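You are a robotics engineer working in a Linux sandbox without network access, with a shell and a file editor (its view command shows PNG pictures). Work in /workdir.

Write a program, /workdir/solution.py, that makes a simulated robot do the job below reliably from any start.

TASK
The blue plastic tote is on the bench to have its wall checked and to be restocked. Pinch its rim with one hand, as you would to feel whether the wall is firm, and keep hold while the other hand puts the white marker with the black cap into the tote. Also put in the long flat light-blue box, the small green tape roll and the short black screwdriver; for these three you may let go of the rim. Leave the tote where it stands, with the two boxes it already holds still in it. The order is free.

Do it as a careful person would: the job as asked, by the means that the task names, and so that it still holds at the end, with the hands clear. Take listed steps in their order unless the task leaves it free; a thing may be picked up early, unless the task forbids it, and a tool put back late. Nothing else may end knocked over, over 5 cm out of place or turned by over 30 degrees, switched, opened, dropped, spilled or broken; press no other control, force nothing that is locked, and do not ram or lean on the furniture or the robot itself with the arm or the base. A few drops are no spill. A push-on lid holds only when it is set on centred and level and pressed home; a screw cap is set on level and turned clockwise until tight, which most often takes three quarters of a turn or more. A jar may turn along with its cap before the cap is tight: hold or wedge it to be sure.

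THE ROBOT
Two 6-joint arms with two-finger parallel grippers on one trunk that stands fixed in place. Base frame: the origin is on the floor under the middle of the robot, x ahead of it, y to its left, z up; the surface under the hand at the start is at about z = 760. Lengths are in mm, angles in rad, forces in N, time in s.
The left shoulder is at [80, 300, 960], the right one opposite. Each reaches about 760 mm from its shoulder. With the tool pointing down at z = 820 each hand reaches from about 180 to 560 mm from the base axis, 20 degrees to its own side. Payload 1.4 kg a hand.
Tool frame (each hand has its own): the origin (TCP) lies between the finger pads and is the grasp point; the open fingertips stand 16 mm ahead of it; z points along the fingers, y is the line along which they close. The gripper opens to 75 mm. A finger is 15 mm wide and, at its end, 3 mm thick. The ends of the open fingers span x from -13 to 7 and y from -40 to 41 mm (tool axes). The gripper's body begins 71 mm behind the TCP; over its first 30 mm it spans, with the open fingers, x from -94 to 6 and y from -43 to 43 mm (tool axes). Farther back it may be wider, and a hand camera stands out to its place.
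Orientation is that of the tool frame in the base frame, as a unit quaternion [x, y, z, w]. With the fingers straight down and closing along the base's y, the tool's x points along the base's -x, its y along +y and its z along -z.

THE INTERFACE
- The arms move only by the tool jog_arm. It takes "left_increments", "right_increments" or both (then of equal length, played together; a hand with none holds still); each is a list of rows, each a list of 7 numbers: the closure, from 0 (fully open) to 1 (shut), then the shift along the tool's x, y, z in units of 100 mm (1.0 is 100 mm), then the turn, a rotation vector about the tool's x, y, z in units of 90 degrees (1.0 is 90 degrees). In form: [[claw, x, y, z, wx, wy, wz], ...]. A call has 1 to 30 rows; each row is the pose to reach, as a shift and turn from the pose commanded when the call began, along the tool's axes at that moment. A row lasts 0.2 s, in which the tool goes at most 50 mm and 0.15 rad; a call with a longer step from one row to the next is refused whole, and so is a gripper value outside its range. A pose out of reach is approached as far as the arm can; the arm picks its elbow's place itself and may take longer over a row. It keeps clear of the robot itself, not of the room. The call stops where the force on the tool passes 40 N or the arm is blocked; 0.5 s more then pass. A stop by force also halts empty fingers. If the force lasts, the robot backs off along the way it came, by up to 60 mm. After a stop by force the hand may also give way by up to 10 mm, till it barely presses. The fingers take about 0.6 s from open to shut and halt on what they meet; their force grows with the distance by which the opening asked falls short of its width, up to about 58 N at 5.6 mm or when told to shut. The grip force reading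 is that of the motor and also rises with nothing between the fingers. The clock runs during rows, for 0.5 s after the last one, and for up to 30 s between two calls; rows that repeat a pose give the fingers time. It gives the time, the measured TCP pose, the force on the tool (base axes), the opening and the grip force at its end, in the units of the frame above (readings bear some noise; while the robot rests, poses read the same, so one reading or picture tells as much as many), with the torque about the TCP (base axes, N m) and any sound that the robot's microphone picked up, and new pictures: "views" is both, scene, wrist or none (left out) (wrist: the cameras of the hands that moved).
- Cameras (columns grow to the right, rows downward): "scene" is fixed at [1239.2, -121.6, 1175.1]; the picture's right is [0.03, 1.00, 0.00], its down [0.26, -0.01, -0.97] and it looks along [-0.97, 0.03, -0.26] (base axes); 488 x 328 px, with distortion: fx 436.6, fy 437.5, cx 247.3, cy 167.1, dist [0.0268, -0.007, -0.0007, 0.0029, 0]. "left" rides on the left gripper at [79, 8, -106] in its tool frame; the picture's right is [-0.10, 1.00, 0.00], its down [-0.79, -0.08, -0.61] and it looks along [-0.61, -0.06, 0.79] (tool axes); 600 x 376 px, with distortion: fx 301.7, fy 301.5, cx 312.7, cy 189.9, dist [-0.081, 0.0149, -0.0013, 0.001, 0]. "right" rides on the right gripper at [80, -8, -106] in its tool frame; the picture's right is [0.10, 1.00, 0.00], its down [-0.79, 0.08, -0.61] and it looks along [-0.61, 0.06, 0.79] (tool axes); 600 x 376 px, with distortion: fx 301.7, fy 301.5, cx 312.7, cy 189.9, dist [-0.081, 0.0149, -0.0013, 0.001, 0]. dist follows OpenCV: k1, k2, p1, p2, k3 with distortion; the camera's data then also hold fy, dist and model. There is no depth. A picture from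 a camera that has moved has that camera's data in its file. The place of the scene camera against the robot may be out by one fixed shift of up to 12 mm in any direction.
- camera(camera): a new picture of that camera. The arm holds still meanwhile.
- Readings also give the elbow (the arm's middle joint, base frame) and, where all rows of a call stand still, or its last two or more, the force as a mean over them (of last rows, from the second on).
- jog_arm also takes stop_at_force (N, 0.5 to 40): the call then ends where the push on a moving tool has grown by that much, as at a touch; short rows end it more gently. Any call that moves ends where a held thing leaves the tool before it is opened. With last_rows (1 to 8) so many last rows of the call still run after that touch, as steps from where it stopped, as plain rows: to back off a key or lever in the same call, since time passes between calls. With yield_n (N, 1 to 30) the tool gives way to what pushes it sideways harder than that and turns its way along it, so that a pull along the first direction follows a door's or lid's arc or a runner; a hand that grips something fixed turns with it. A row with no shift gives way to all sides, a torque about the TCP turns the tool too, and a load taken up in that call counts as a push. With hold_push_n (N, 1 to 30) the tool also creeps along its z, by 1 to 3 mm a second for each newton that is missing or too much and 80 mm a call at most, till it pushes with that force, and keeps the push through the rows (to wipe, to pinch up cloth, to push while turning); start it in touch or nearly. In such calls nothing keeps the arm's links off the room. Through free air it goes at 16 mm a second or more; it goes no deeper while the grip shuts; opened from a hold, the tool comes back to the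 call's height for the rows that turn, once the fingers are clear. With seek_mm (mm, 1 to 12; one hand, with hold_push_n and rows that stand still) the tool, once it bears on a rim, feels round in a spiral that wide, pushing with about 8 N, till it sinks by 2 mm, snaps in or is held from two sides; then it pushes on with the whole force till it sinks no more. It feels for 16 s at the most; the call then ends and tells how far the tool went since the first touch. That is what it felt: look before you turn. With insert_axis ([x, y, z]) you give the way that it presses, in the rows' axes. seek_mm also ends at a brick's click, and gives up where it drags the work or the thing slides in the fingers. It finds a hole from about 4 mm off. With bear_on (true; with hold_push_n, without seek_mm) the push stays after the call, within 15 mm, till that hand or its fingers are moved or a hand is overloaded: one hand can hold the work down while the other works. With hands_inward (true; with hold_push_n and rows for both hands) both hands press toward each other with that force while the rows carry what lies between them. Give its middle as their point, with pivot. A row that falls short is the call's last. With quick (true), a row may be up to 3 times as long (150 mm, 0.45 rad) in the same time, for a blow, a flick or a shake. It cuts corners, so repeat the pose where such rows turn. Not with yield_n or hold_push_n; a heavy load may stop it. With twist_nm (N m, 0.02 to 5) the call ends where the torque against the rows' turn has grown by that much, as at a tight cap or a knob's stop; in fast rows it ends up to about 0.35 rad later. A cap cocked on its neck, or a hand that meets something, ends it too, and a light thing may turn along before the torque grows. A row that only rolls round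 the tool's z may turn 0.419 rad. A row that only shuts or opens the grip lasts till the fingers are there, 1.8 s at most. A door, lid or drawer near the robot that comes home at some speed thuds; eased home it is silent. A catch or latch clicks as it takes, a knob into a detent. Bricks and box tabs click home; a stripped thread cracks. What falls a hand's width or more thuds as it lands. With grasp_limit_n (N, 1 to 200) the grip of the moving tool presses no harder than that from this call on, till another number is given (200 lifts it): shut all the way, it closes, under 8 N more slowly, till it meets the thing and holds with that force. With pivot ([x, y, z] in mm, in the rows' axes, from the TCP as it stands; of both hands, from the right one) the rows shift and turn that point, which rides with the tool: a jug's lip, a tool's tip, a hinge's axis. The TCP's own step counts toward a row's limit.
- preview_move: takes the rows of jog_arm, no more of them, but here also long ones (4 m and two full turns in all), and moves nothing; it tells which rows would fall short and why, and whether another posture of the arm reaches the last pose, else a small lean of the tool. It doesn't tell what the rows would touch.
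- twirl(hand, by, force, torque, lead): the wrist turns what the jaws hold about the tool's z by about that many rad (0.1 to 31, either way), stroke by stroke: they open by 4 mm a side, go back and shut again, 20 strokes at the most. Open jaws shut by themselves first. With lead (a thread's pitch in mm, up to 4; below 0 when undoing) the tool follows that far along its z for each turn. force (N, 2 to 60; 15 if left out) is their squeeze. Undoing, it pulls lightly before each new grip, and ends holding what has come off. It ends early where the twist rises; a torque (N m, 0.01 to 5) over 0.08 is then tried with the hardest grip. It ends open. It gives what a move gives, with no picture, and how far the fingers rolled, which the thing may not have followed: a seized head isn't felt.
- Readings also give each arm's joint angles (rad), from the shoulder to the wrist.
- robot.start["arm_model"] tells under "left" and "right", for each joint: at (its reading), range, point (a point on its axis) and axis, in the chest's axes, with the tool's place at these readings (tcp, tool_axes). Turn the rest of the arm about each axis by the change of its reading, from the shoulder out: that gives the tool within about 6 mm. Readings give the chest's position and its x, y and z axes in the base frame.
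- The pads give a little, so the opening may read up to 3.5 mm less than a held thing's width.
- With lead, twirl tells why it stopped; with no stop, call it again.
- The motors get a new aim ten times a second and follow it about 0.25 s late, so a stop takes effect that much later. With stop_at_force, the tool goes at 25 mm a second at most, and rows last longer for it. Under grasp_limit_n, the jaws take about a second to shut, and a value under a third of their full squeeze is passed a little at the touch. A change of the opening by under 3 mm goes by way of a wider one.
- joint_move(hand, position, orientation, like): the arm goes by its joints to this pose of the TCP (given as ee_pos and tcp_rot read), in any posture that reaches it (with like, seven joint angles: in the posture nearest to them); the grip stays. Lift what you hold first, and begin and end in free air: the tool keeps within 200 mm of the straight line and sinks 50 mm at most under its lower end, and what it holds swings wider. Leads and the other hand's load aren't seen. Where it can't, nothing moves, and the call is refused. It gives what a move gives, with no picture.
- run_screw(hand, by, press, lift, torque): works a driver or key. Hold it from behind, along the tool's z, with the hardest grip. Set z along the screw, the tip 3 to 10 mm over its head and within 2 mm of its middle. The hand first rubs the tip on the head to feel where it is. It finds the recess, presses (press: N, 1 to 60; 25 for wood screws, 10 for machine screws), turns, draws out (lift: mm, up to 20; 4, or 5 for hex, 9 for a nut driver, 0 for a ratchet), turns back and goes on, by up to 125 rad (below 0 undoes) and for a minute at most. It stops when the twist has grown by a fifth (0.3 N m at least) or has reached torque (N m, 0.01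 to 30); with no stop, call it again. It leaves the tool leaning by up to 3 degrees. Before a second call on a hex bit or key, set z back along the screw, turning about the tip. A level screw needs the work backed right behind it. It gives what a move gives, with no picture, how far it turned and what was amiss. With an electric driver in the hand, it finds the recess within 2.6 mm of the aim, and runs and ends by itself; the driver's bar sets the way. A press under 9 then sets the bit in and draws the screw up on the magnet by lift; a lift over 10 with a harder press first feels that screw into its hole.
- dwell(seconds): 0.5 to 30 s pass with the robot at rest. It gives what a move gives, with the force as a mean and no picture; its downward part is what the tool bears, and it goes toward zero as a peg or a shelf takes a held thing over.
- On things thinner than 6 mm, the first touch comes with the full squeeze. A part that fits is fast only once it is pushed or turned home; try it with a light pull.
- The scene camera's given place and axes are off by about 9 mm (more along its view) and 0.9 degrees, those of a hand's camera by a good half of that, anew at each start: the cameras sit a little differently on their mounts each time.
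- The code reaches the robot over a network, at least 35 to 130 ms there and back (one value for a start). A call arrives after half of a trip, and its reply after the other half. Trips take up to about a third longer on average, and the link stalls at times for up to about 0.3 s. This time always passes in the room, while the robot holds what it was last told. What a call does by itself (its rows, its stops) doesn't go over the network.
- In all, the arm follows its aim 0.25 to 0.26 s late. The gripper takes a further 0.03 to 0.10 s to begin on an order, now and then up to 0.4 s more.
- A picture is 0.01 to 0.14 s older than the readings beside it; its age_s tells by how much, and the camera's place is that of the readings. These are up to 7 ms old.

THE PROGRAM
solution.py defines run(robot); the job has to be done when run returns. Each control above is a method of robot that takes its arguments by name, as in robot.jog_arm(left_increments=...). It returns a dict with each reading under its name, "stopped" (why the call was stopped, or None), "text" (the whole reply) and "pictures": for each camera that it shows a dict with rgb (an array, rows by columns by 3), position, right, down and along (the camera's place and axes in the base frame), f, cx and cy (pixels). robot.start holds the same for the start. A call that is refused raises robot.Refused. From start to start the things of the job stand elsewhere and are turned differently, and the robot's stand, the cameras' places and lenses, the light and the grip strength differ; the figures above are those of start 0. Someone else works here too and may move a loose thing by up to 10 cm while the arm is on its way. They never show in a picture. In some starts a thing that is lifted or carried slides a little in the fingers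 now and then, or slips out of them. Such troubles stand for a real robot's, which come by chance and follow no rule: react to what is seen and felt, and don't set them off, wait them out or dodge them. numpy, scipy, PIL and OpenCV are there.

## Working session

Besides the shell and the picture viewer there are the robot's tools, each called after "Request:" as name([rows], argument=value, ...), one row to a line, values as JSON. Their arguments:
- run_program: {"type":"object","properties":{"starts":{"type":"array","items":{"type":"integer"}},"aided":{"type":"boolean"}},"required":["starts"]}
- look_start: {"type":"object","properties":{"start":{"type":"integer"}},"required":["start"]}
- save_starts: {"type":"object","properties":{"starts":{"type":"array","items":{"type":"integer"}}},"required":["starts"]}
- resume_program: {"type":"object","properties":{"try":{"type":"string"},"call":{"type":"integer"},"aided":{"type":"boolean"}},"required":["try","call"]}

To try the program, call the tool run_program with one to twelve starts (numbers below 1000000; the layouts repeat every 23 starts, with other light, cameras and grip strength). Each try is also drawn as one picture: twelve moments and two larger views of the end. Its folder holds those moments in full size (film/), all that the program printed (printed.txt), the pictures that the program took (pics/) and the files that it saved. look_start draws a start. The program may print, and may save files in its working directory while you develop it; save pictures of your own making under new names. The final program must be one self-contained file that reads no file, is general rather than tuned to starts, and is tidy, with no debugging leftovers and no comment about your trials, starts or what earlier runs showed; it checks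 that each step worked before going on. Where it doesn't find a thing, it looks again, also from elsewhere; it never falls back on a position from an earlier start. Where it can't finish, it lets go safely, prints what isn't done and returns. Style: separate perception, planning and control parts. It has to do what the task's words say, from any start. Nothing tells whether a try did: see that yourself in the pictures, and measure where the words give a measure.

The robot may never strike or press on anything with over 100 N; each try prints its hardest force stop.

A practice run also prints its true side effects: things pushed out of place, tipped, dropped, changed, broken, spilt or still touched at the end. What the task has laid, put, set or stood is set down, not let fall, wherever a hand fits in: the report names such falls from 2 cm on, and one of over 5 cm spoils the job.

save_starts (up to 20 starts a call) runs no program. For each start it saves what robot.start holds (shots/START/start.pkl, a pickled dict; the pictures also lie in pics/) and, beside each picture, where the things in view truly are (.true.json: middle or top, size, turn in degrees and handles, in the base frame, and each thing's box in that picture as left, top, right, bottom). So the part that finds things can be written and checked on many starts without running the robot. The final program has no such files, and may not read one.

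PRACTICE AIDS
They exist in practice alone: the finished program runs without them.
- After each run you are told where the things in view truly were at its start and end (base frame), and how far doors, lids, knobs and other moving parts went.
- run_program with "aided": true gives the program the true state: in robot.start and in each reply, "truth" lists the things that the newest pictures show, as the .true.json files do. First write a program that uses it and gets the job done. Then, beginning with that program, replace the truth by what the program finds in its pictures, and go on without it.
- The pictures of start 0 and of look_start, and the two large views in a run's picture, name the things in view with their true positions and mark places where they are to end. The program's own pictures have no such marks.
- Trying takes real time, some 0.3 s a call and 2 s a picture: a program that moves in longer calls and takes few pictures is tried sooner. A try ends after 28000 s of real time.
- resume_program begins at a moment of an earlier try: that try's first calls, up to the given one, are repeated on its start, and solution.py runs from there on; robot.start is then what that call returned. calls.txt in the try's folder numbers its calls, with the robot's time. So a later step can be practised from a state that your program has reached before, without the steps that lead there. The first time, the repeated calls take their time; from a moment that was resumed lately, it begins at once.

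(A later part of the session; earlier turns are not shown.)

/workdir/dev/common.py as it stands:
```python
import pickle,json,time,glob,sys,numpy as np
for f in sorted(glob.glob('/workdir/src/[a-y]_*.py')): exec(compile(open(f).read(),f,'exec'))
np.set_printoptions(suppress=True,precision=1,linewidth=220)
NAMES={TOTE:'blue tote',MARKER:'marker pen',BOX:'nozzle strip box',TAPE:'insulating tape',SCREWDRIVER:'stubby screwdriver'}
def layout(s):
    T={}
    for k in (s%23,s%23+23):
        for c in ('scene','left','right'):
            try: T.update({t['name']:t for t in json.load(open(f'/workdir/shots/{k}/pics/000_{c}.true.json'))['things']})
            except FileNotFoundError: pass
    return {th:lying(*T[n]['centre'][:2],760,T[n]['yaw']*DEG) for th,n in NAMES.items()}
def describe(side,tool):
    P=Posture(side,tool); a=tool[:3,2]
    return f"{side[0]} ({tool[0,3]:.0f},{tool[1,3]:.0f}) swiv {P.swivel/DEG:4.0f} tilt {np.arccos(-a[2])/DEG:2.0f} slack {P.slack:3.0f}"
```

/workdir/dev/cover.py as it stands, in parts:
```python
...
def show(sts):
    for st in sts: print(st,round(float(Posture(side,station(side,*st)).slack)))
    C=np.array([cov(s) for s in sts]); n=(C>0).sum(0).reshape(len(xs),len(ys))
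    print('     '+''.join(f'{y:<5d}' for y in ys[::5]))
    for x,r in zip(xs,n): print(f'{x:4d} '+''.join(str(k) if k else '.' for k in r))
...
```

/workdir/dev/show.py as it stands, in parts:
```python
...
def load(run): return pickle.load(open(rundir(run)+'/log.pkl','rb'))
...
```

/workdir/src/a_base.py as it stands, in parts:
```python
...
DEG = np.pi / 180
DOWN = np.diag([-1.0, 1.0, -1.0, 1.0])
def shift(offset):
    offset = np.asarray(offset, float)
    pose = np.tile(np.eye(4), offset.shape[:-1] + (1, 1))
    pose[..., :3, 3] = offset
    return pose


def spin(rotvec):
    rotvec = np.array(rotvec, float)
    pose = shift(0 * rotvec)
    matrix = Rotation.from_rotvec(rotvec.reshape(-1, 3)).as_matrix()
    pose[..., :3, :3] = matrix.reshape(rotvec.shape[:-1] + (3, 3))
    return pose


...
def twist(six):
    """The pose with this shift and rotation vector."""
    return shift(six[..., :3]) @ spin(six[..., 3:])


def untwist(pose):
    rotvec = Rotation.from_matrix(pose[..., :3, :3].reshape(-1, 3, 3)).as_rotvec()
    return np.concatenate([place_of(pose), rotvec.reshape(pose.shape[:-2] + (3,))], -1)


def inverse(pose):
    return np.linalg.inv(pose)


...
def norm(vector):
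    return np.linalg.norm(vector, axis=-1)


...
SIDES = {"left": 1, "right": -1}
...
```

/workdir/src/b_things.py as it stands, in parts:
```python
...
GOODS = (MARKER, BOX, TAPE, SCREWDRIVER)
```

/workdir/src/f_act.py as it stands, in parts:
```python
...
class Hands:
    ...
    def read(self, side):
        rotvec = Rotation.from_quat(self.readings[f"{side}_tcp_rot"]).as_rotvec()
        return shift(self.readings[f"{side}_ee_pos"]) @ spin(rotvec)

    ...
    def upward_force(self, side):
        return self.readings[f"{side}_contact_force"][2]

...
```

View /workdir/dev/z.png

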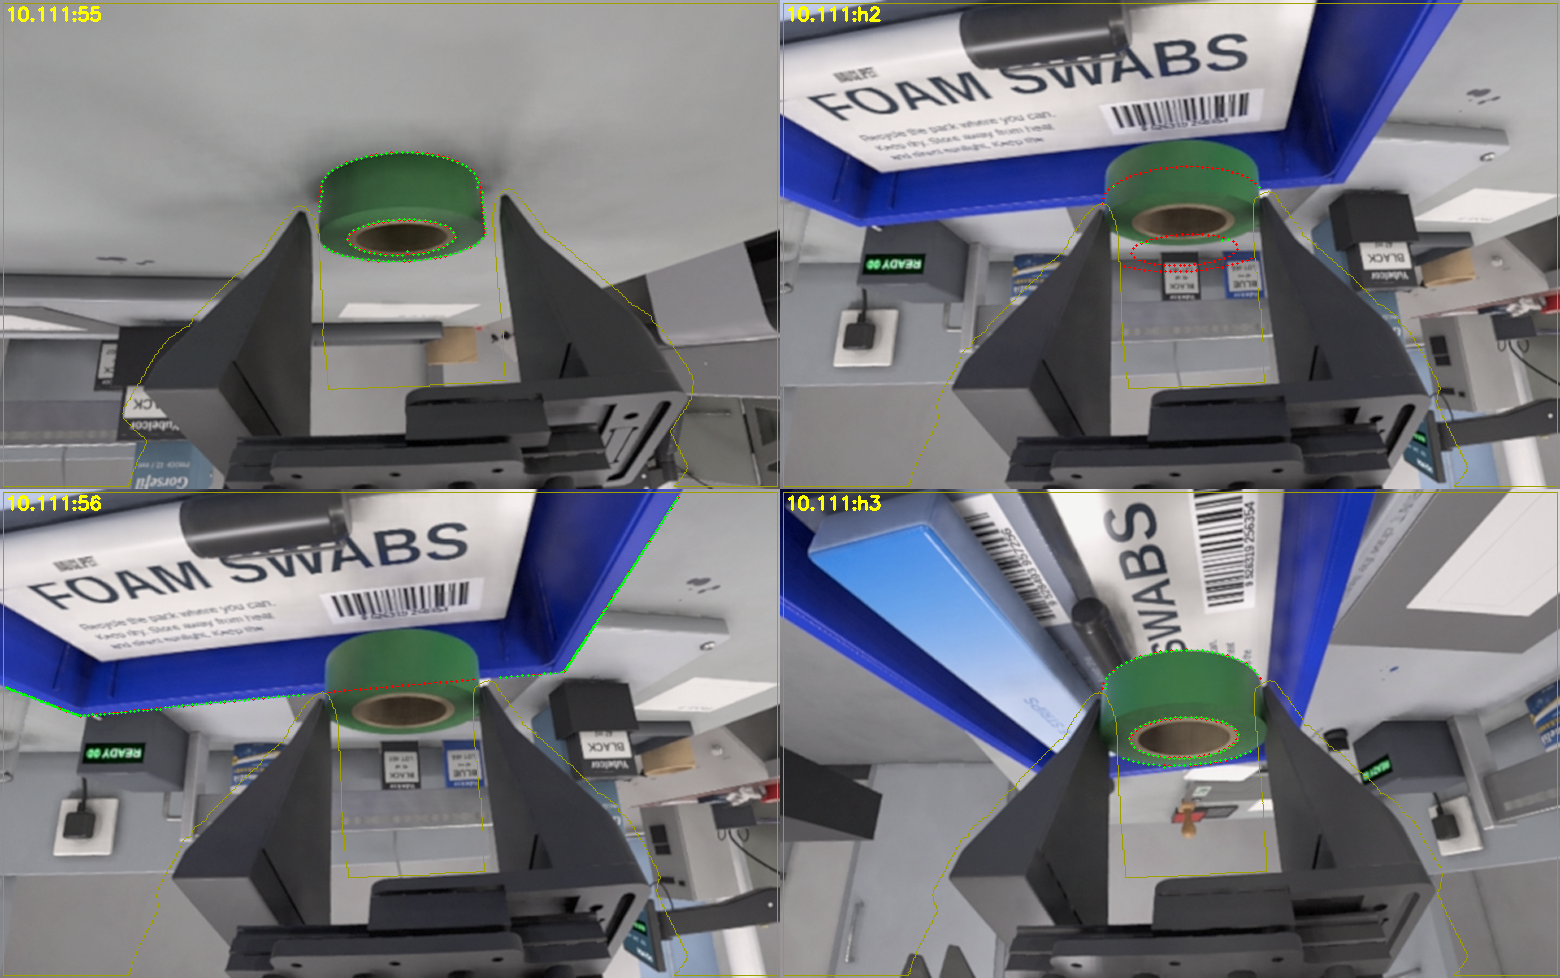

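```bash
cd /workdir && cat > dev/moved.py <<'EOF'
exec(open('/workdir/dev/show.py').read())
for run in sys.argv[1:]:
    log=load(run); last={}; print('##',run)
    for n,(k,r) in enumerate(log['calls'],1):
        for t in r.get('truth') or []:
            c=np.r_[t['centre'],t.get('yaw',0) or 0]
            if t['name'] in last and (norm(c[:3]-last[t['name']][0][:3])>2.5): print(f"  #{last[t['name']][1]}-#{n} {t['name']} {last[t['name']][0]} -> {c}")
            last[t['name']]=(c,n)
EOF
python dev/moved.py 10.111; sed 's/  */ /g' runs/010_start111/trace.txt | grep -v '^ obs' | cut -c1-250 | awk '/obs61/{q=1} q' | grep -v -E '^ #(12[5-9]|13[0-5]) ' | cut -c1-160; grep -h "in hand" runs/009_*/trace.txt runs/010_*/trace.txt | sed 's/  */ /g' | sort | cut -c9-80 | paste - - -
```

```text
## 10.111
  #41-#42 marker pen [ 469. -382.  769.   -3.] -> [ 462. -383.  870.   -3.]
  #42-#43 marker pen [ 462. -383.  870.   -3.] -> [ 519. -106.  882.  102.]
  #44-#45 marker pen [ 518. -105.  882.  102.] -> [506. -97. 865. 103.]
  #45-#46 marker pen [506. -97. 865. 103.] -> [506. -96. 860. 103.]
  #46-#47 marker pen [506. -96. 860. 103.] -> [508. -94. 847. 103.]
  #47-#48 marker pen [508. -94. 847. 103.] -> [510. -93. 844. 103.]
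  #48-#49 marker pen [510. -93. 844. 103.] -> [507. -94. 837. 103.]
  #49-#50 marker pen [507. -94. 837. 103.] -> [505. -94. 835. 103.]
  #69-#70 nozzle strip box [ 371.  249.  770. -101.] -> [ 369.  252.  872. -101.]
  #70-#71 nozzle strip box [ 369.  252.  872. -101.] -> [442. -25. 878. 130.]
  #71-#72 nozzle strip box [442. -25. 878. 130.] -> [456. -79. 882. 104.]
  #73-#74 nozzle strip box [456. -79. 882. 104.] -> [452. -82. 873. 104.]
  #74-#75 nozzle strip box [452. -82. 873. 104.] -> [453. -83. 868. 104.]
  #75-#76 nozzle strip box [453. -83. 868. 104.] -> [451. -83. 846. 103.]
  #76-#77 nozzle strip box [451. -83. 846. 103.] -> [450. -82. 836. 103.]
  #82-#85 proof sheet [740.  30. 782.   0.] -> [805. 440. 760.   0.]
  #85-#85 proof sheet [805. 440. 760.   0.] -> [740.  30. 782.   0.]
  #85-#86 proof sheet [740.  30. 782.   0.] -> [805. 440. 760.   0.]
  #86-#86 proof sheet [805. 440. 760.   0.] -> [740.  30. 782.   0.]
  #86-#87 proof sheet [740.  30. 782.   0.] -> [805. 440. 760.   0.]
  #87-#87 proof sheet [805. 440. 760.   0.] -> [740.  30. 782.   0.]
  #87-#88 proof sheet [740.  30. 782.   0.] -> [805. 440. 760.   0.]
  #88-#88 proof sheet [805. 440. 760.   0.] -> [740.  30. 782.   0.]
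  #88-#89 proof sheet [740.  30. 782.   0.] -> [805. 440. 760.   0.]
  #89-#89 proof sheet [805. 440. 760.   0.] -> [740.  30. 782.   0.]
  #89-#90 proof sheet [740.  30. 782.   0.] -> [805. 440. 760.   0.]
  #90-#90 proof sheet [805. 440. 760.   0.] -> [740.  30. 782.   0.]
  #90-#91 proof sheet [740.  30. 782.   0.] -> [805. 440. 760.   0.]
  #91-#91 proof sheet [805. 440. 760.   0.] -> [740.  30. 782.   0.]
  #91-#92 proof sheet [740.  30. 782.   0.] -> [805. 440. 760.   0.]
  #92-#92 proof sheet [805. 440. 760.   0.] -> [740.  30. 782.   0.]
  #92-#93 insulating tape [ 487.  378.  769. -169.] -> [485. 378. 858. 179.]
  #92-#93 proof sheet [740.  30. 782.   0.] -> [805. 440. 760.   0.]
  #93-#93 proof sheet [805. 440. 760.   0.] -> [740.  30. 782.   0.]
  #93-#94 insulating tape [485. 378. 858. 179.] -> [542.  -7. 871. 175.]
  #95-#96 insulating tape [542.  -7. 871. 175.] -> [531.   2. 839. 176.]
  #96-#97 insulating tape [531.   2. 839. 176.] -> [537.  -5. 845. 176.]
  #97-#98 insulating tape [537.  -5. 845. 176.] -> [536.  -4. 836. 176.]
  #102-#103 insulating tape [542.  -7. 835. 176.] -> [529.   3. 838. 176.]
  #103-#104 insulating tape [529.   3. 838. 176.] -> [529.   3. 867. 176.]
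  #104-#105 marker pen [505. -94. 834. 103.] -> [505. -66. 834. 106.]
  #104-#105 blue tote [500. -78. 804.  13.] -> [499. -49. 804.  16.]
  #104-#105 nozzle strip box [450. -82. 836. 103.] -> [450. -57. 836. 106.]
  #104-#105 insulating tape [529.   3. 867. 176.] -> [491. 383. 856. 179.]
  #104-#105 proof sheet [740.  30. 782.   0.] -> [805. 440. 760.   0.]
  #104-#105 filter box [456. -78. 795. 103.] -> [455. -52. 795. 106.]
  #104-#105 swab box [542. -68. 795. 103.] -> [541. -38. 795. 106.]
  #105-#105 proof sheet [805. 440. 760.   0.] -> [740.  30. 782.   0.]
  #105-#106 insulating tape [491. 383. 856. 179.] -> [495. 382. 792. 179.]
  #105-#106 proof sheet [740.  30. 782.   0.] -> [805. 440. 760.   0.]
  #106-#106 proof sheet [805. 440. 760.   0.] -> [740.  30. 782.   0.]
  #106-#107 insulating tape [495. 382. 792. 179.] -> [494. 381. 770. 178.]
  #106-#107 proof sheet [740.  30. 782.   0.] -> [805. 440. 760.   0.]
  #107-#107 proof sheet [805. 440. 760.   0.] -> [740.  30. 782.   0.]
  #107-#108 insulating tape [494. 381. 770. 178.] -> [499. 381. 770. 178.]
  #107-#108 proof sheet [740.  30. 782.   0.] -> [805. 440. 760.   0.]
  #108-#108 proof sheet [805. 440. 760.   0.] -> [740.  30. 782.   0.]
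  #108-#109 insulating tape [499. 381. 770. 178.] -> [502. 382. 769. 179.]
  #108-#109 proof sheet [740.  30. 782.   0.] -> [805. 440. 760.   0.]
  #109-#109 proof sheet [805. 440. 760.   0.] -> [740.  30. 782.   0.]
  #109-#110 proof sheet [740.  30. 782.   0.] -> [805. 440. 760.   0.]
  #110-#110 proof sheet [805. 440. 760.   0.] -> [740.  30. 782.   0.]
  #110-#111 proof sheet [740.  30. 782.   0.] -> [805. 440. 760.   0.]
  #111-#111 proof sheet [805. 440. 760.   0.] -> [740.  30. 782.   0.]
  #111-#112 proof sheet [740.  30. 782.   0.] -> [805. 440. 760.   0.]
  #112-#121 proof sheet [805. 440. 760.   0.] -> [740.  30. 782.   0.]
  #122-#126 proof sheet [740.  30. 782.   0.] -> [805. 440. 760.   0.]
  #126-#126 proof sheet [805. 440. 760.   0.] -> [740.  30. 782.   0.]
  #126-#127 proof sheet [740.  30. 782.   0.] -> [805. 440. 760.   0.]
  #127-#127 proof sheet [805. 440. 760.   0.] -> [740.  30. 782.   0.]
  #127-#128 proof sheet [740.  30. 782.   0.] -> [805. 440. 760.   0.]
  #128-#128 proof sheet [805. 440. 760.   0.] -> [740.  30. 782.   0.]
  #128-#129 proof sheet [740.  30. 782.   0.] -> [805. 440. 760.   0.]
  #129-#129 proof sheet [805. 440. 760.   0.] -> [740.  30. 782.   0.]
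  #129-#130 proof sheet [740.  30. 782.   0.] -> [805. 440. 760.   0.]
  #130-#130 proof sheet [805. 440. 760.   0.] -> [740.  30. 782.   0.]
  #130-#131 proof sheet [740.  30. 782.   0.] -> [805. 440. 760.   0.]
  #131-#131 proof sheet [805. 440. 760.   0.] -> [740.  30. 782.   0.]
  #131-#132 proof sheet [740.  30. 782.   0.] -> [805. 440. 760.   0.]
  #132-#132 proof sheet [805. 440. 760.   0.] -> [740.  30. 782.   0.]
  #132-#133 proof sheet [740.  30. 782.   0.] -> [805. 440. 760.   0.]
  #133-#133 proof sheet [805. 440. 760.   0.] -> [740.  30. 782.   0.]
  #133-#134 proof sheet [740.  30. 782.   0.] -> [805. 440. 760.   0.]
  #134-#134 proof sheet [805. 440. 760.   0.] -> [740.  30. 782.   0.]
  #134-#135 insulating tape [503. 382. 769. 179.] -> [498. 381. 869. 178.]
  #134-#135 proof sheet [740.  30. 782.   0.] -> [805. 440. 760.   0.]
  #135-#135 proof sheet [805. 440. 760.   0.] -> [740.  30. 782.   0.]
  #135-#136 insulating tape [498. 381. 869. 178.] -> [524.  -1. 885.  97.]
  #137-#138 insulating tape [524.  -1. 885.  97.] -> [524.  -3. 874.  98.]
  #138-#139 insulating tape [524.  -3. 874.  98.] -> [521.  -3. 857.  99.]
  #139-#140 insulating tape [521.  -3. 857.  99.] -> [525.  -4. 850.  99.]
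  #140-#141 marker pen [506. -67. 834. 106.] -> [513. -64. 834. 125.]
  #140-#141 insulating tape [525.  -4. 850.  99.] -> [523.  -1. 836.  99.]
  #140-#141 swab box [541. -38. 795. 106.] -> [538. -39. 795. 106.]
  #158-#159 stubby screwdriver [ 472. -495.  776.  -86.] -> [ 466. -492.  876.  -86.]
  #159-#160 stubby screwdriver [ 466. -492.  876.  -86.] -> [ 467. -493.  891.  -86.]
  #160-#161 stubby screwdriver [ 467. -493.  891.  -86.] -> [ 550. -251.  902.   33.]
  #161-#162 stubby screwdriver [ 550. -251.  902.   33.] -> [ 557. -114.  895.  104.]
  #163-#164 stubby screwdriver [ 557. -114.  895.  104.] -> [553. -83. 876. 107.]
  #164-#165 stubby screwdriver [553. -83. 876. 107.] -> [557. -81. 877. 107.]
  #165-#166 stubby screwdriver [557. -81. 877. 107.] -> [556. -82. 861. 107.]
  #166-#167 marker pen [511. -65. 834. 129.] -> [530. -58. 848. 109.]
  #166-#167 stubby screwdriver [556. -82. 861. 107.] -> [567. -77. 854. 107.]
  #167-#168 marker pen [530. -58. 848. 109.] -> [492. -71. 834. 107.]
  #167-#168 stubby screwdriver [567. -77. 854. 107.] -> [558. -81. 845. 107.]
  #168-#169 stubby screwdriver [558. -81. 845. 107.] -> [564. -79. 842. 106.]
  #169-#170 stubby screwdriver [564. -79. 842. 106.] -> [557. -81. 842. 104.]
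 light-blue box [ 0.2 -0.1 -1.4] [ 0. -0.1 0.2]	 light-blue box [ 0.3 0. -2. ] [0. 0.2 0.3]	 light-blue box [ 0.3 0.1 -1.8] [-0.1 0.1 0.3]
 light-blue box [ 0.7 -0.2 -6.7] [0.2 0.2 0.3]	 light-blue box [ 0.8 0.1 -5.1] [-0.1 2. -0.2]	 light-blue box [ 1. 0.2 -2. ] [-0. 0.1 -0.2]
 light-blue box [ 1.3 -0. -1.5] [ 0. 0.3 -0.2]	 light-blue box [ 1.4 0.4 -1.4] [-0.1 -0.3 0.2]	 light-blue box [ 2.3 0.1 -1.7] [0.1 0.2 0.1]
 light-blue box [ 2.9 -0.2 -0.9] [ 0.1 -0.4 0.7]	 light-blue box [ 3.7 -0. -1.2] [ 0.1 0.6 -0.5]	 light-blue box [-0. -0.1 -1.9] [-0. 0.9 -0. ]
 light-blue box [-0.3 0. -1.8] [-0.1 0.2 0. ]	 light-blue box [-1.3 0. -2. ] [-0.1 -1.8 0.1]	 marker [ 0. -0.4 -0.3] [ 0.1 -1. -0.7]
 marker [ 0.2 -0.2 0.8] [ 0. -0.2 -0.2]	 marker [ 1.2 -0.1 1.5] [ 0. -1.9 0. ]	 marker [ 1.6 -0. -0.8] [ 0. -0.4 0.1]
 marker [ 2.1 -0.1 0.1] [ 0. -0.3 -0.3]	 marker [ 4.5 -0.3 2. ] [ 0.1 -0.9 -0.7]	 marker [-0.8 -0.2 0.5] [ 0.1 -0.1 -0.3]
 marker [-1.5 -0.1 1.6] [0. 1.2 0.6]	 marker [-1.5 -0.1 2.1] [0. 0.9 0.4]	 marker [-2.4 -0.2 0.6] [0. 1.4 1. ]
 marker [-2.7 0.1 1.4] [-0. 1.8 -0.5]	 marker [-2.8 -0.5 1.4] [0.1 1.9 0.1]	 marker [-3.5 -0. -1.1] [0. 2.1 0.4]
 marker [-4.3 -0.1 1.3] [0. 1.1 0. ]	 marker [-5.6 0. 0.7] [-0. 2.4 -0.1]	 screwdriver [ 0.2 -0. 0.6] [0. 1.5 0.5]
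 screwdriver [ 0.3 -0. -0.7] [-0. -3.3 0. ]	 screwdriver [ 1. 0.5 -0.8] [-0.1 0.6 2.8]	 screwdriver [ 2.8 -0.5 1.3] [ 0.1 -0.7 -1.1]
 screwdriver [ 3. -0.1 0.1] [ 0. -5.5 -0.4]	 screwdriver [ 3.1 -0. -0.5] [ 0. -0.2 0.3]	 screwdriver [ 4.4 -1.4 2.6] [ 0.4 -3.3 -2.7]
 screwdriver [ 9.3 -0.8 5.8] [ 0.2 -4.1 -2.2]	 screwdriver [-0.2 -0. 1.2] [ 0. 1.6 -0. ]	 screwdriver [-0.6 0.1 0.1] [-0. -2.4 0.1]
 screwdriver [-0.7 0.4 -0.7] [-0.1 -0.4 1. ]	 screwdriver [-0.9 -0.3 0.1] [ 0.1 2.5 -1.2]	 screwdriver [-1.2 0.3 -1. ] [-0.1 0.8 0.7]
 screwdriver [1.4 0.1 1.4] [-0. -2.8 -0.1]	 screwdriver [2.3 0. 0.2] [-0. -2.5 -0.1]	 tape roll [ 0.5 0. -3.6] [ 0.1 1.4 -0. ]
 tape roll [ 0.8 -0.1 0.3] [ 0.1 -0.2 -0. ]	 tape roll [-0.1 -0.1 -0.4] [0.2 0.1 0. ]	 tape roll [-0.1 0. 0.8] [0.1 0.1 0. ]
 tape roll [-0.3 0. 0.8] [-0.1 -0.2 0. ]	 tape roll [-0.4 -0.1 0.4] [ 0.2 -0.7 0. ]	 tape roll [-0.4 0.2 -0.2] [ 0.3 0.3 -0. ]
 tape roll [-0.5 0.2 -4.4] [ 0.1 -0.5 -0. ]	 tape roll [-0.6 0.1 0.2] [-0.1 0.1 -0. ]	 tape roll [-0.6 0.1 0.9] [ 0.1 -0.3 -0. ]
 tape roll [-1.4 -0.1 0.4] [-0.1 0.2 -0.1]	 tape roll [-1.5 0.1 0.4] [ 0.1 -0.2 -0. ]	 tape roll [-1.8 0. 0.3] [-0.1 0.4 0.1]
 tape roll [0. 0. 0.] [0. 0. 0.]	 tape roll [0.2 0.1 0.3] [ 0.1 -0. -0. ]	 tape roll [1. 0.1 0.7] [ 0.2 -0.4 0.1]
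```

```bash
cd /workdir && sed -i "s/            if t\['name'\] in last and/            if t['name']!='proof sheet' and t['name'] in last and/" dev/moved.py && cat > dev/carry.py <<'EOF'
exec(open('/workdir/dev/show.py').read())
import os
G={NAMES[t]:t for t in GOODS}; rows=[]
for d in sorted(sum([glob.glob(f'/workdir/runs/{int(r):03d}_*') for r in sys.argv[1:]],[])):
    log=pickle.load(open(d+'/log.pkl','rb')); out=os.path.basename(d); cur=None
    for n,(k,r) in enumerate(log['calls'],1):
        h='left' if 'left_increments' in k else 'right'; T={t['name']:t for t in r.get('truth') or []}
        read=shift(r[h+'_ee_pos'])@spin(Rotation.from_quat(r[h+'_tcp_rot']).as_rotvec())
        if k.get('grasp_limit_n')==25:
            nm=min([x for x in T if x in G],key=lambda x:norm(np.array(T[x]['centre'])-read[:3,3]),default=None)
            if nm: cur=(nm,h,T[nm]['centre'][2]-read[2,3]); out+=f' | {nm[:4]}'
        elif cur and h==cur[1]:
            if k[h+'_increments'][0][0]<1: cur=None
            elif cur[0] in T and k['views']=='none' and 'stop_at_force' not in k and (len(k[h+'_increments'])>1):
                out+=f" {T[cur[0]]['foot_top_z'][0]-848:.0f}({T[cur[0]]['centre'][2]-read[2,3]-cur[2]:.0f})"
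    print(out)
EOF
python dev/carry.py 9 10; python - <<'EOF'
import pickle
log=pickle.load(open('/workdir/runs/010_start108/log.pkl','rb'))
print(log['calls'][76][1]['stopped'])
EOF
python dev/moved.py 10.108 | grep -i -E "nozzle|tote"; sed 's/  */ /g' runs/010_start108/trace.txt | grep -A12 -B3 "left the tool" | cut -c1-140
```

```text
009_start100 | mark 12(-1) 16(-1) | nozz 5(-1) 20(-7) 18(-7) | insu 17(-2) 24(-7) | stub 9(1) 28(-1)
009_start101 | mark 6(-2) 22(-3) | nozz 7(-1) 22(-9) | insu 18(-2) 27(-1) 27(-2) | stub 7(-1) 9(2) 5(-2)
009_start102 | mark 10(-1) -1(-4) | nozz 4(-1) 26(-4) | insu 4(-2) 25(-4) | stub 5(0) 30(-3)
009_start104 | mark 8(-2) 26(-2) | nozz -1(-1) 29(-2) | insu 3(-2) 31(-0) | stub 8(-1) 26(-0)
009_start106 | mark 9(-2) 23(-6) | nozz 9(-1) 25(-1) | insu 11(-1) 27(0) 25(-1) | stub 12(-0) 21(-2)
009_start107 | mark 8(-1) 25(-1) | nozz 4(-2) 23(-0) | insu 13(-2) 21(-5) | stub 6(-1) 28(-1)
010_start103 | mark 16(-1) 16(-13) | nozz 3(-1) 23(-4) | insu 12(-1) 29(-1) | stub 4(-3) 33(-1) 30(-2)
010_start105 | mark 8(-1) 21(-3) 27(-4) | nozz 6(-1) 21(-2) | insu 14(-2) 29(-2) | stub 19(-2) 27(-5)
010_start108 | mark 10(4) 19(1) | nozz 6(-1) -22(-56) | insu 3(-6) 14(-8) | stub 19(0) 24(-2)
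010_start109 | mark 11(-1) 27(-0) | nozz 2(-1) 20(-0) 22(-2) | insu 4(-1) 29(-0) | stub 1(-1) 27(0)
010_start110 | mark 17(-2) 21(-5) | nozz 22(8) 9(-4) | insu 12(-1) 25(-4) | stub 17(-1) 25(-2)
010_start111 | mark 11(-1) 21(-4) | nozz 13(-1) 19(-7) 23(-7) | insu -1(-13) 12(-13) -23(-12) 6(-13) -3(-13) -66(-12) | insu 11(-1) 26(-1) | stub 10(-1) 32(-1) 28(-6) 9(-7)
010_start112 | mark 10(-1) 20(-2) | nozz 2(-1) 25(-2) | insu 20(-1) 21(-4) | stub 9(-1) 26(-0)
010_start113 | mark 13(-1) 23(-2) | nozz 5(-1) 27(-1) | insu 13(0) 26(0) | stub 12(-2) 28(-1)
010_start114 | mark 10(-1) 22(-3) | nozz -10(-2) 26(-2) 25(1) | insu 16(-2) 30(1) | stub 11(-2) 26(-4)
stopped in row 7 (left hand): the held thing left the tool; the commanded pose is now the measured one
  #74-#75 nozzle strip box [444. 204. 770.  12.] -> [438. 206. 868.  12.]
  #75-#76 nozzle strip box [438. 206. 868.  12.] -> [439. 205. 883.  12.]
  #76-#77 nozzle strip box [439. 205. 883.  12.] -> [462.  40. 836. -31.]
 #75 t128.1 l n4 d[ -35.1 -5. -107.6] -> [438.7, 201.4, 878.4] gap 45.5 ff 24.8 F [-2.9, 1.2, -3.0] 
 #76 t128.9 l n1 d[ -4.1 -0.4 -13.9] -> [439.2, 201.2, 893.3] gap 45.5 ff 24.9 F [-1.4, 0.4, -3.9] 
== set_down light-blue box left cost 1.5 spot [48. 0.] -90 tilt 15 slack 55 goal [466.1 40.2 845.3]
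 #77 t131.6 l n7 d[ 24.9 -182.8 3.2] -> [471.3, 17.9, 901.2] gap 15.8 ff 0.0 F [-0.1, 0.5, 0.2] stopped in row 7 (left hand): the held thing
 #78 t132.8 l n2 d[0. 0. 0.] -> [470.9, 17.8, 901.1] gap 57.8 ff 0.0 F [1.1, -0.5, 1.3] 
!! it has slipped out of the fingers
== put_back 
 #79 t133.6 l n1 d[ -8.4 -0.6 -22.7] -> [470.7, 18.6, 925.9] gap 57.8 ff 0.0 F [-7.9, 4.9, -3.9] 
 #80 t136.8 l n13 d[ 195.4 276.9 -153.8] -> [373.8, 369.6, 1001.1] gap 74.5 ff 0.1 F [0.6, -0.1, -1.2] 
 #82 t139.2 l n5 d[ 97.6 28.3 -70.9] -> [253.8, 395.5, 1008.8] gap 74.5 ff 0.1 F [2.0, 0.4, 0.6] 
 #84 t142.5 l n9 d[ 32.2 -208. -19. ] -> [280.6, 188.3, 1015.1] gap 74.5 ff 0.1 F [-3.8, 0.7, -4.0] 
 #86 t145.1 l n6 d[ 76.2 61. -16. ] -> [253.9, 277.3, 1001.0] gap 74.5 ff 0.2 F [2.3, -1.0, 3.0] 
 #88 t148.9 l n10 d[-121.4 -255.8 61.6] -> [390.5, 26.6, 987.0] gap 74.5 ff 0.1 F [-8.1, 5.8, -4.3] 
 #90 t152.6 l n11 d[204.3 236.2 -73.3] -> [296.5, 331.6, 996.9] gap 74.5 ff 0.0 F [4.6, -0.2, 3.1] 
 DISCOVER light-blue box | q0.73 s0.90 w0.84 v0.74 l0.92 at [468. 51. 822.] -29 err [ 6. 11.] 2 | q0.24 s0.63 w0.46 v0.80 l0.30 at [399. -18
 SEE light-bl at [469. 54. 826.] -29 err [ 7. 14.] 2 s0.93 w0.93 v0.51 l0.65 obs53
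```

```bash
cd /workdir && sed 's/  */ /g' runs/010_start111/trace.txt | grep -E "^ #(59|110) " | cut -c1-400; sed 's/  */ /g' runs/010_start111/trace.txt | awk '/set_down screwd/{q=1} q' | cut -c1-360
```

```text
 #59 t118.6 l n15 d[ -27.7 -220. 77.7] -> [342.9, 135.9, 929.5] gap 74.9 ff 0.0 F [-3.7, 3.9, -0.6] left hand out of reach, approached as far as the arm can: row 15 (row 15: joint 6 at its end (1 is at the shoulder); short by 6.0 mm and 0.035 rad)
 #110 t188.1 l n2 d[0. 0. 0.] -> [490.1, 380.6, 797.3] gap 74.0 ff 0.0 F [-0.9, 0.4, -0.2] left hand out of reach, approached as far as the arm can: row 1 (row 1: the arm can't take that pose from this posture; short by 0.0 mm and 0.087 rad)
== set_down screwdriver right cost 1.1 spot [ 50.2 -44. ] 90 tilt 9 slack 42 goal [ 546. -152.1 844.5]
 #161 t264.7 r n20 d[215. 70.4 -12.7] -> [528.8, -264.8, 907.5] gap 35.0 ff 20.9 F [-11.7, -1.1, -3.4] 
 #162 t267.7 r n12 d[-99.4 92.7 2.8] -> [565.1, -132.2, 905.8] gap 35.0 ff 20.4 F [-11.0, -4.8, -2.8] 
 in hand screwdriver [ 3. -0.1 0.1] [ 0. -5.5 -0.4]
 SEE blue tot at [486. -59. 760.] 15 err [-13. -10.] -1 s0.95 w0.90 v0.59 l0.77 obs70
 obs70 right hand err [18. 22. -0.] [-5.5 3.2 0.1] change [0. 0. 1.] [-0.4 0.3 -0. ]
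 #164 t269.8 r n2 d[-30.7 -5.6 19.8] -> [564.7, -98.7, 887.7] gap 35.0 ff 20.5 F [-6.4, -2.9, -2.3] 
 #165 t270.6 r n1 d[ 0.7 -1.9 4.4] -> [570.0, -97.5, 888.2] gap 35.0 ff 20.8 F [-13.5, -5.4, -3.8] 
 #166 t272.1 r n1 d[ 2.8 7.5 21. ] F -> [567.5, -98.2, 871.5] gap 35.0 ff 21.1 F [7.3, 3.3, 4.3] 
 #167 t273.2 r n1 d[ 1.6 2.8 13.3] F -> [576.6, -93.7, 864.8] gap 35.0 ff 21.4 F [-0.3, -1.6, 1.4] 
 #168 t274.3 r n1 d[ 2.4 11.2 3.8] F -> [567.5, -97.6, 854.0] gap 35.0 ff 20.8 F [-3.1, -1.5, 2.0] 
== release 
 #169 t275.4 r n2 d[0. 0. 0.] -> [569.4, -96.8, 855.5] gap 46.8 ff 0.0 F [3.1, 1.7, 3.3] 
 #170 t276.7 r n3 d[ -4.8 -8. -33.8] -> [561.6, -101.3, 883.2] gap 46.8 ff 0.1 F [-14.0, -7.1, -2.8] 
 #171 t277.8 r n2 d[ -5.6 -4.6 -47.4] -> [594.4, -85.8, 950.3] gap 46.8 ff 0.1 F [-14.3, -5.6, -5.7] 
 #172 t278.8 r n2 d[ 27.1 40. -15.3] -> [587.6, -114.4, 924.1] gap 75.0 ff 0.1 F [7.0, 3.7, -6.0] 
 SEE screwdri at [545. -89. 826.] 103 err [-12. -8.] -1 s0.88 w0.78 v1.00 l0.52 obs71
 obs71 right hand err [16. 26. 4.] [-5.4 2.9 -0.2] change [-2. 3. 5.] [-0. 0.2 -0.5] blue tape
== withdraw 
== put_back 
 #174 t280.5 r n1 d[ -1.6 -1.3 -14. ] -> [575.3, -119.8, 923.7] gap 75.0 ff 0.1 F [7.8, 3.3, -4.5] right hand out of reach, approached as far as the arm can: row 1 (row 1: joint 4 at its end (1 is at the shoulder); short by 15.0 mm and 0.0 rad)
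 #175 t284.1 r n19 d[ 118.7 286.7 -180.5] -> [354.2, -297.4, 1047.6] gap 75.0 ff 0.1 F [5.2, 1.0, 2.9] right hand out of reach, approached as far as the arm can: row 15 (row 15: joint 4 at its end (1 is at the shoulder); short by 10.0 mm and 0.052 rad)
```

```bash
cd /workdir && cat > dev/lag2.py <<'EOF'
exec(open('/workdir/dev/show.py').read())
import os
def rd(r,h): return shift(r[h+'_ee_pos'])@spin(Rotation.from_quat(r[h+'_tcp_rot']).as_rotvec())
def lag(C,R): return np.r_[C[:3,3]-R[:3,3],untwist(inverse(R)@C)[3:]/DEG]
R=[]
for d in sorted(sum([glob.glob(f'/workdir/runs/{int(r):03d}_*') for r in sys.argv[1:]],[])):
    log=pickle.load(open(d+'/log.pkl','rb')); r0=log['calls'][0][1]
    aim={h:shift([400,300*SIDES[h],890])@DOWN for h in SIDES}; aim['right']=rd(r0,'right'); prev={h:None for h in SIDES}
    st=pickle.load(open(f"/workdir/shots/0/start.pkl",'rb')); aim['left']=rd(st,'left'); mx=0
    for n,(k,r) in enumerate(log['calls'],1):
        h='left' if 'left_increments' in k else 'right'; row=np.array(k[h+'_increments'])[-1,1:]*np.repeat([100,90*DEG],3)
        aim[h]=rd(r,h) if r['stopped'] else aim[h]@twist(row); L=lag(aim[h],rd(r,h))
        if prev[h] is not None and np.any(row): R.append(np.r_[norm(row[:3]),prev[h],L,SIDES[h]])
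        prev[h]=L
        if (norm(L[:3])>24 or norm(L[3:])>4) and np.any(row): print(os.path.basename(d),n,h,L,r[h+'_contact_force'],'OOR' if 'out of reach' in r['text'] else '')
R=np.array(R)
for lo,hi in ((0,15),(15,40),(40,130),(130,999)):
    m=R[(R[:,0]>=lo)&(R[:,0]<hi)]; print(lo,hi,len(m),'mean',m[:,7:13].mean(0),'sd',m[:,7:13].std(0),'sd of change',(m[:,7:13]-m[:,1:7]).std(0),'slope',np.array([np.polyfit(m[:,1+i],m[:,7+i],1)[0] for i in range(6)]))
EOF
python dev/lag2.py 9 10
```

```text
009_start101 120 right [25.2 -5.9 -4.9  0.6 -0.5  2.8] [-5.8, -4.5, -1.0] 
009_start101 122 right [26.4 -5.6 -5.2 -0.  -0.7  2.6] [-12.1, -8.1, -2.2] 
009_start101 123 right [26.2 -6.7 -7.7  0.  -0.6  2.7] [0.4, -0.5, 0.9] 
009_start101 124 right [26.2 -7.  -8.2 -0.1 -0.6  2.8] [0.5, 0.8, 1.6] 
009_start101 125 right [26.4 -8.1 -9.7  0.3 -0.7  2.8] [0.1, -0.6, 0.6] 
009_start101 127 right [27.  -8.8 -0.2  0.3 -1.1  2.8] [-3.8, -1.8, -2.8] 
009_start101 128 right [ 26.5 -10.4 -10.6   1.   -0.3   3.2] [-12.7, -8.6, -2.3] 
009_start101 129 right [24.9 -8.4 -1.6  1.  -0.9  3.1] [8.6, 5.5, 1.6] 
010_start103 32 right [-17.6   5.6   2.7   4.    3.    1. ] [3.4, -0.5, -0.3] 
010_start111 101 left [  0.5  13.6 -29.9  -3.9   2.4  -0.3] [-3.4, 1.7, 4.7] 
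010_start111 102 left [ -5.2  17.3 -39.7  -5.    4.    0.2] [0.1, -1.9, 9.4] 
010_start111 109 left [-27.9  -1.5 -21.9  -1.9   4.6  -1.9] [-3.1, -0.7, 7.3] 
010_start111 111 left [-5.7  2.5  6.3 -1.8  4.  -2. ] [0.4, 1.1, -2.4] 
010_start111 112 left [ 4.   5.5  8.2 -1.8  3.7 -1.9] [-1.9, 0.2, -3.8] 
010_start111 113 left [ 8.8  2.4 10.1 -0.4  3.8 -2.4] [0.8, -1.1, -2.1] 
010_start111 115 left [ 3.3 -3.1 12.8 -1.5  4.9 -2.8] [3.1, 2.0, 2.7] 
010_start111 117 left [23.5 -4.4 21.5  2.2  2.7 -3.1] [-2.2, 2.6, -2.6] 
010_start111 119 left [11.2 -2.  15.9 -0.3  5.  -3.2] [3.8, 0.0, 3.6] 
010_start111 121 left [12.9  8.7  3.1  1.7  6.6 -2.6] [-8.2, 6.6, -5.9] 
010_start111 123 left [ 6.8 -1.9 16.   0.9  4.8 -2.4] [3.3, -0.1, 2.7] 
010_start111 124 left [ 1.4 -2.3  1.6 -0.3  4.8 -2.8] [-2.0, -1.1, 1.3] 
010_start111 126 left [-7.8  1.9 -5.1 -0.8  5.  -3. ] [1.7, 0.2, 2.3] 
010_start111 128 left [-7.1  1.  -4.6 -0.6  5.  -2.7] [3.3, 0.9, 1.0] 
010_start111 129 left [-8.4  0.9 -5.3 -0.4  5.1 -2.5] [-1.1, 0.6, 1.6] 
010_start111 130 left [-11.4   1.5  -4.9  -0.6   5.3  -2.5] [0.0, 1.0, 1.9] 
010_start111 132 left [-11.1   2.9  -5.   -0.9   4.8  -2.4] [0.8, -0.1, 2.0] 
010_start111 133 left [-12.5   3.   -5.9  -0.9   4.9  -2.4] [-0.8, 0.2, 1.9] 
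010_start111 135 left [ 3.2  5.3  7.6 -0.7  3.4 -2.1] [0.2, -0.2, -2.7] 
010_start111 136 left [15.7  2.2  0.6  2.9  0.3 -4.5] [-9.6, 5.0, -2.8] 
010_start111 138 left [13.6  2.7 -3.   3.   0.3 -5. ] [5.0, -3.2, 1.6] 
010_start111 139 left [14.2  2.9  1.5  2.6 -0.1 -4.8] [3.6, -1.3, 0.8] 
010_start111 140 left [11.6  4.6 -4.9  2.7  0.3 -4.9] [6.5, -3.4, 3.5] 
010_start111 141 left [10.7  3.7 -4.1  3.3  0.7 -4.7] [-7.9, 4.9, 1.5] 
010_start111 143 left [16.5  4.2  7.2  2.4 -0.1 -4.5] [-5.2, 3.4, -2.1] 
010_start111 144 left [18.   6.9 -5.7  3.4  1.3 -5.2] [-10.4, 6.4, -3.9] 
010_start111 145 left [17.   6.6  8.8  2.8 -0.4 -4.3] [7.6, -3.8, 1.9] 
010_start111 147 left [18.1  6.2 12.3  2.7 -0.5 -4.2] [1.2, -0.2, -1.9] 
010_start111 148 left [ 7.5  0.6 17.1  0.   5.  -3. ] [0.5, -0.9, 0.0] 
010_start111 171 right [-37.2 -16.1 -23.8 -11.4   1.5   1.4] [-14.3, -5.6, -5.7] 
010_start111 172 right [-63.1 -26.1   6.1 -15.3   1.7   1.7] [7.0, 3.7, -6.0] 
010_start111 174 right [-50.  -20.4  20.7 -12.4   1.4   1.3] [7.8, 3.3, -4.5] OOR
010_start111 175 right [-75.5 -51.5  53.5   3.5   2.2  25.1] [5.2, 1.0, 2.9] OOR
010_start114 81 left [  7.8   2.2 -23.1  -1.5  -0.4   0.5] [-5.4, -2.5, 7.3] 
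0 15 411 mean [-0.2  1.9 -4.3 -0.2  0.2 -0.4] sd [5.  3.3 5.8 1.  0.8 0.8] sd of change [1.4 1.  3.  0.3 0.3 0.2] slope [1. 1. 1. 1. 1. 1.]
15 40 325 mean [ 0.6  1.8 -0.4 -0.1 -0.  -0.4] sd [4.3 2.9 6.8 0.7 0.7 0.8] sd of change [2.4 1.5 6.1 0.6 0.5 0.3] slope [0.8 0.8 0.6 0.7 0.7 1. ]
40 130 404 mean [ 0.2  1.3  0.8 -0.1 -0.1 -0.3] sd [5.3 3.1 5.7 1.1 0.8 0.8] sd of change [4.7 2.3 8.3 0.9 0.9 0.5] slope [ 0.6  0.8 -0.1  0.8  0.4  0.8]
130 999 294 mean [ 0.5  1.1 -0.9 -0.   0.  -0.3] sd [6.1 3.9 4.9 0.7 0.9 1.7] sd of change [5.4 3.3 5.7 1.2 0.9 1.5] slope [ 0.7  0.7  0.3 -0.   0.5  1. ]
```

```bash
cd /workdir && python - <<'EOF'
import pickle,glob,collections,re
log=pickle.load(open('/workdir/runs/010_start111/log.pkl','rb'))
for n in (170,171,172,174):
    r=log['calls'][n-1][1]; print(n,r['right_joint angles'],[l for l in r['text'].split('\n') if not l.startswith(('time_s','left_','right_','chest'))])
print([k for k in r if k not in('text',)])
c=collections.Counter()
for d in glob.glob('/workdir/runs/009*')+glob.glob('/workdir/runs/010*'):
    for k,r in pickle.load(open(d+'/log.pkl','rb'))['calls']:
        for l in r['text'].split('\n'):
            if not l.startswith(('time_s','left_','right_','chest')): c[re.sub(r'[-\d.]+','#',l)[:150]]+=1
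for l,n in c.most_common(20): print(n,l)
EOF
```

```text
170 [0.426, 0.99, 0.0, 0.752, 1.178, 1.471, -1.408] ["right joints allow a turn about the tool's z of: [0.349, -0.524]"]
171 [0.428, 1.019, 0.0, 0.475, 1.237, 1.471, -1.408] ["right joints allow a turn about the tool's z of: [0.0, -0.524]"]
172 [0.386, 0.995, 0.0, 0.602, 1.229, 1.468, -1.447] ["right joints allow a turn about the tool's z of: [0.0, -0.524]"]
174 [0.384, 0.99, 0.0, 0.599, 1.288, 1.468, -1.447] ['right hand out of reach, approached as far as the arm can: row 1 (row 1: joint 4 at its end (1 is at the shoulder); short by 15.0 mm and 0.0 rad)', "right joints allow a turn about the tool's z of: [0.0, -0.524]"]
['stopped', 'time_s', 'left_ee_pos', 'left_tcp_rot', 'left_contact_force', 'left_wrist_torque', 'left_finger_gap', 'left_finger_force', 'left_joint angles', 'left_elbow', 'right_ee_pos', 'right_tcp_rot', 'right_contact_force', 'right_wrist_torque', 'right_finger_gap', 'right_finger_force', 'right_joint angles', 'right_elbow', 'right hand out of reach, approached as far as the arm can', "right joints allow a turn about the tool's z of", 'chest position', 'chest axes', 'truth', 'pictures']
1189 left joints allow a turn about the tool's z of: [#, #]
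974 right joints allow a turn about the tool's z of: [#, #]
2 right hand out of reach, approached as far as the arm can: row # (row #: joint # at its end (# is at the shoulder); short by # mm and # rad)
1 right hand out of reach, approached as far as the arm can: row # (row #: joint #, # at its end (# is at the shoulder); short by # mm and # rad)
1 left hand out of reach, approached as far as the arm can: row # (row #: joint # at its end (# is at the shoulder); short by # mm and # rad)
1 left hand out of reach, approached as far as the arm can: row # (row #: the arm can't take that pose from this posture; short by # mm and # rad)
1 stopped in row # (left hand): the held thing left the tool; the commanded pose is now the measured one
```

```bash
cd /workdir && python - <<'EOF'
import pickle,glob,numpy as np
np.set_printoptions(suppress=True,precision=2,linewidth=200)
st=pickle.load(open('shots/0/start.pkl','rb')); print([ (j['range']) for j in (st['arm_model']['right']['joints'] if 'joints' in st['arm_model']['right'] else [])] or st['arm_model']['right'])
R=[]
for d in sorted(glob.glob('/workdir/runs/0*')):
    try: calls=pickle.load(open(d+'/log.pkl','rb'))['calls']
    except Exception as e: continue
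    for n,(k,r) in enumerate(calls,1):
        h='left' if 'left_increments' in k else 'right'; q=r[h+'_joint angles']
        if q[4]>1.2 and np.any(np.array(k[h+'_increments'])[:,1:]): R.append((d[-12:],n,h[0],np.array(q),np.array(r[h+'_contact_force']),np.array(r[h+'_wrist_torque']),r[h+'_finger_gap']))
print(len(R))
R.sort(key=lambda x:-x[3][4])
for x in R[:8]+[x for x in R if abs(x[3][6])>0.9][:22]: print(*x)
EOF
```

```text
{'at': [-0.00209, 0.46845, 0.0, 1.62892, 1.05086, 1.56905, -0.00524], 'range': [[-2.58309, 3.01942], [-1.53589, 2.05949], [0.0, 0.0], [0.03491, 3.05433], [-1.53589, 1.53589], [0.03491, 3.10669], [-2.05949, 2.05949]], 'point': [[60.0, -300.0, -40.9], [80.0, -300.0, 0.0], [80.0, -300.0, 0.0], [199.2, -300.3, 235.6], [441.2, -300.8, 164.3], [480.2, -300.9, 90.0], [440.5, -300.7, 55.0]], 'axis': [[0.0, 0.0, 1.0], [0.0021, 1.0, 0.0], [0.0, 0.0, 0.0], [0.0021, 1.0, 0.0], [0.0021, 1.0, 0.0], [-1.0, 0.0021, 0.0066], [-0.0066, 0.0017, -1.0]], 'slides': [False, False, False, False, False, False, False], 'tcp': [395.6, -300.7, -75.7], 'tool_axes': [[-1.0, -0.0031, 0.0066], [-0.0031, 1.0, 0.0017], [-0.0066, 0.0017, -1.0]]}
574
010_start112 139 r [-0.27  0.87  0.    0.75  1.54  1.66  1.65] [-13.    3.9  -3.6] [-0.1  -0.05  0.02] 74.8
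010_start108 36 r [0.16 1.1  0.   0.42 1.53 1.66 0.39] [-2.4  0.1 -0.5] [ 0.05 -0.02 -0.03] 42.0
009_start100 32 r [-0.13  0.72  0.    1.05  1.52  1.25 -1.98] [-9.9  2.1 -3.4] [ 0.06  0.01 -0.1 ] 75.2
/008_start20 147 r [-0.41  0.83  0.    0.84  1.51  1.32 -1.59] [ 1.  -0.6 -0.5] [-0.04 -0.02 -0.04] 75.0
009_start107 32 r [-0.28  0.72  0.    1.09  1.51  1.53  0.22] [-10.6   4.7  -0.6] [-0.11 -0.05  0.09] 74.7
009_start106 83 l [-0.41  0.84  0.    0.8   1.51  1.67  1.11] [-10.6  -5.   -3. ] [ 0.05 -0.05 -0.03] 74.5
009_start107 95 l [-0.05  0.76  0.    0.96  1.51  1.2  -1.74] [2.2 0.4 1.1] [0.05 0.05 0.04] 75.1
s/005_start2 122 r [-0.37  0.92  0.    0.65  1.5   1.58 -0.04] [-10.5   4.6  -2.2] [ 0.06 -0.1   0.1 ] 75.0
010_start112 139 r [-0.27  0.87  0.    0.75  1.54  1.66  1.65] [-13.    3.9  -3.6] [-0.1  -0.05  0.02] 74.8
009_start100 32 r [-0.13  0.72  0.    1.05  1.52  1.25 -1.98] [-9.9  2.1 -3.4] [ 0.06  0.01 -0.1 ] 75.2
/008_start20 147 r [-0.41  0.83  0.    0.84  1.51  1.32 -1.59] [ 1.  -0.6 -0.5] [-0.04 -0.02 -0.04] 75.0
009_start106 83 l [-0.41  0.84  0.    0.8   1.51  1.67  1.11] [-10.6  -5.   -3. ] [ 0.05 -0.05 -0.03] 74.5
009_start107 95 l [-0.05  0.76  0.    0.96  1.51  1.2  -1.74] [2.2 0.4 1.1] [0.05 0.05 0.04] 75.1
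/008_start20 138 r [-0.41  0.79  0.    0.89  1.5   1.31 -1.57] [-11.3   5.2  -3. ] [-0.09 -0.03 -0.03] 74.8
010_start105 72 l [-0.04  1.01  0.    0.65  1.5   1.21 -1.55] [-7.4 -0.7 -2.4] [ 0.03 -0.06 -0.04] 45.8
009_start102 31 r [ 0.05  0.95  0.    0.64  1.5   1.39 -1.29] [-14.3  -0.3  -3.6] [-0.02 -0.06 -0.08] 75.0
009_start102 45 r [-0.02  1.    0.    0.55  1.5   1.14 -1.34] [-7.6  0.7 -2.2] [-0.12  0.   -0.04] 75.0
009_start106 105 l [ 0.84  0.81  0.    0.91  1.5   1.49 -1.39] [-4.8  4.9 -2.8] [-0.03 -0.07 -0.03] 73.9
010_start105 60 l [-0.19  0.81  0.    0.88  1.5   1.22 -1.72] [-12.1  -3.1  -3.3] [0.08 0.01 0.06] 74.8
/006_start20 177 r [-0.32  0.83  0.    0.85  1.49  1.57  1.61] [-10.7   3.6  -3.1] [-0.09 -0.07  0.03] 74.8
/008_start18 87 l [0.68 0.94 0.   0.61 1.49 1.72 0.98] [-8.9  7.9 -3.4] [-0.01 -0.06 -0.03] 58.0
/008_start20 146 r [-0.29  0.89  0.    0.75  1.49  1.32 -1.46] [ 9.7 -4.4  2. ] [ 0.03 -0.03  0.01] 59.8
009_start101 108 r [-0.34  0.27  0.    1.75  1.49  1.75  2.05] [-0.3  1.6 -0.2] [-0.03  0.05  0.08] 75.2
/008_start18 78 l [-0.07  1.13  0.    0.45  1.49  1.76  1.58] [-2.5  0.  -2.2] [-0.01 -0.05 -0.04] 47.2
010_start114 84 l [-0.19  0.98  0.    0.72  1.49  1.36 -1.34] [-0.7 -0.2 -2.7] [-0.02 -0.02  0.04] 45.6
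010_start110 78 l [0.68 0.94 0.   0.64 1.49 1.72 0.98] [-5.9  5.2 -1.6] [-0.04 -0.03 -0.01] 58.1
009_start101 118 r [-0.46  0.61  0.    1.45  1.48  1.76  2.04] [-0.1 -0.7 -3.7] [-0.04 -0.08 -0.02] 35.9
/006_start18 68 l [-0.03  1.01  0.    0.57  1.48  1.41 -1.52] [-8.2 -0.7 -2.5] [ 0.07 -0.05  0.06] 75.1
/006_start18 82 l [-0.12  0.98  0.    0.56  1.48  1.38 -1.59] [ 5.6 -0.6 -0.4] [ 0.03 -0.01  0.05] 75.0
010_start114 71 l [-0.28  0.8   0.    0.9   1.48  1.35 -1.43] [-11.9  -4.2  -3.7] [ 0.07 -0.02  0.04] 75.2
```

```bash
cd /workdir && ls runs/010_start111/film | tr '\n' ' '; python dev/show.py 10.111:70 10.111:71
```

```text
00_0s.png 01_17s.png 02_64s.png 03_76s.png 04_93s.png 05_110s.png 06_136s.png 07_161s.png 08_192s.png 09_216s.png 10_255s.png 11_284s.png 
```

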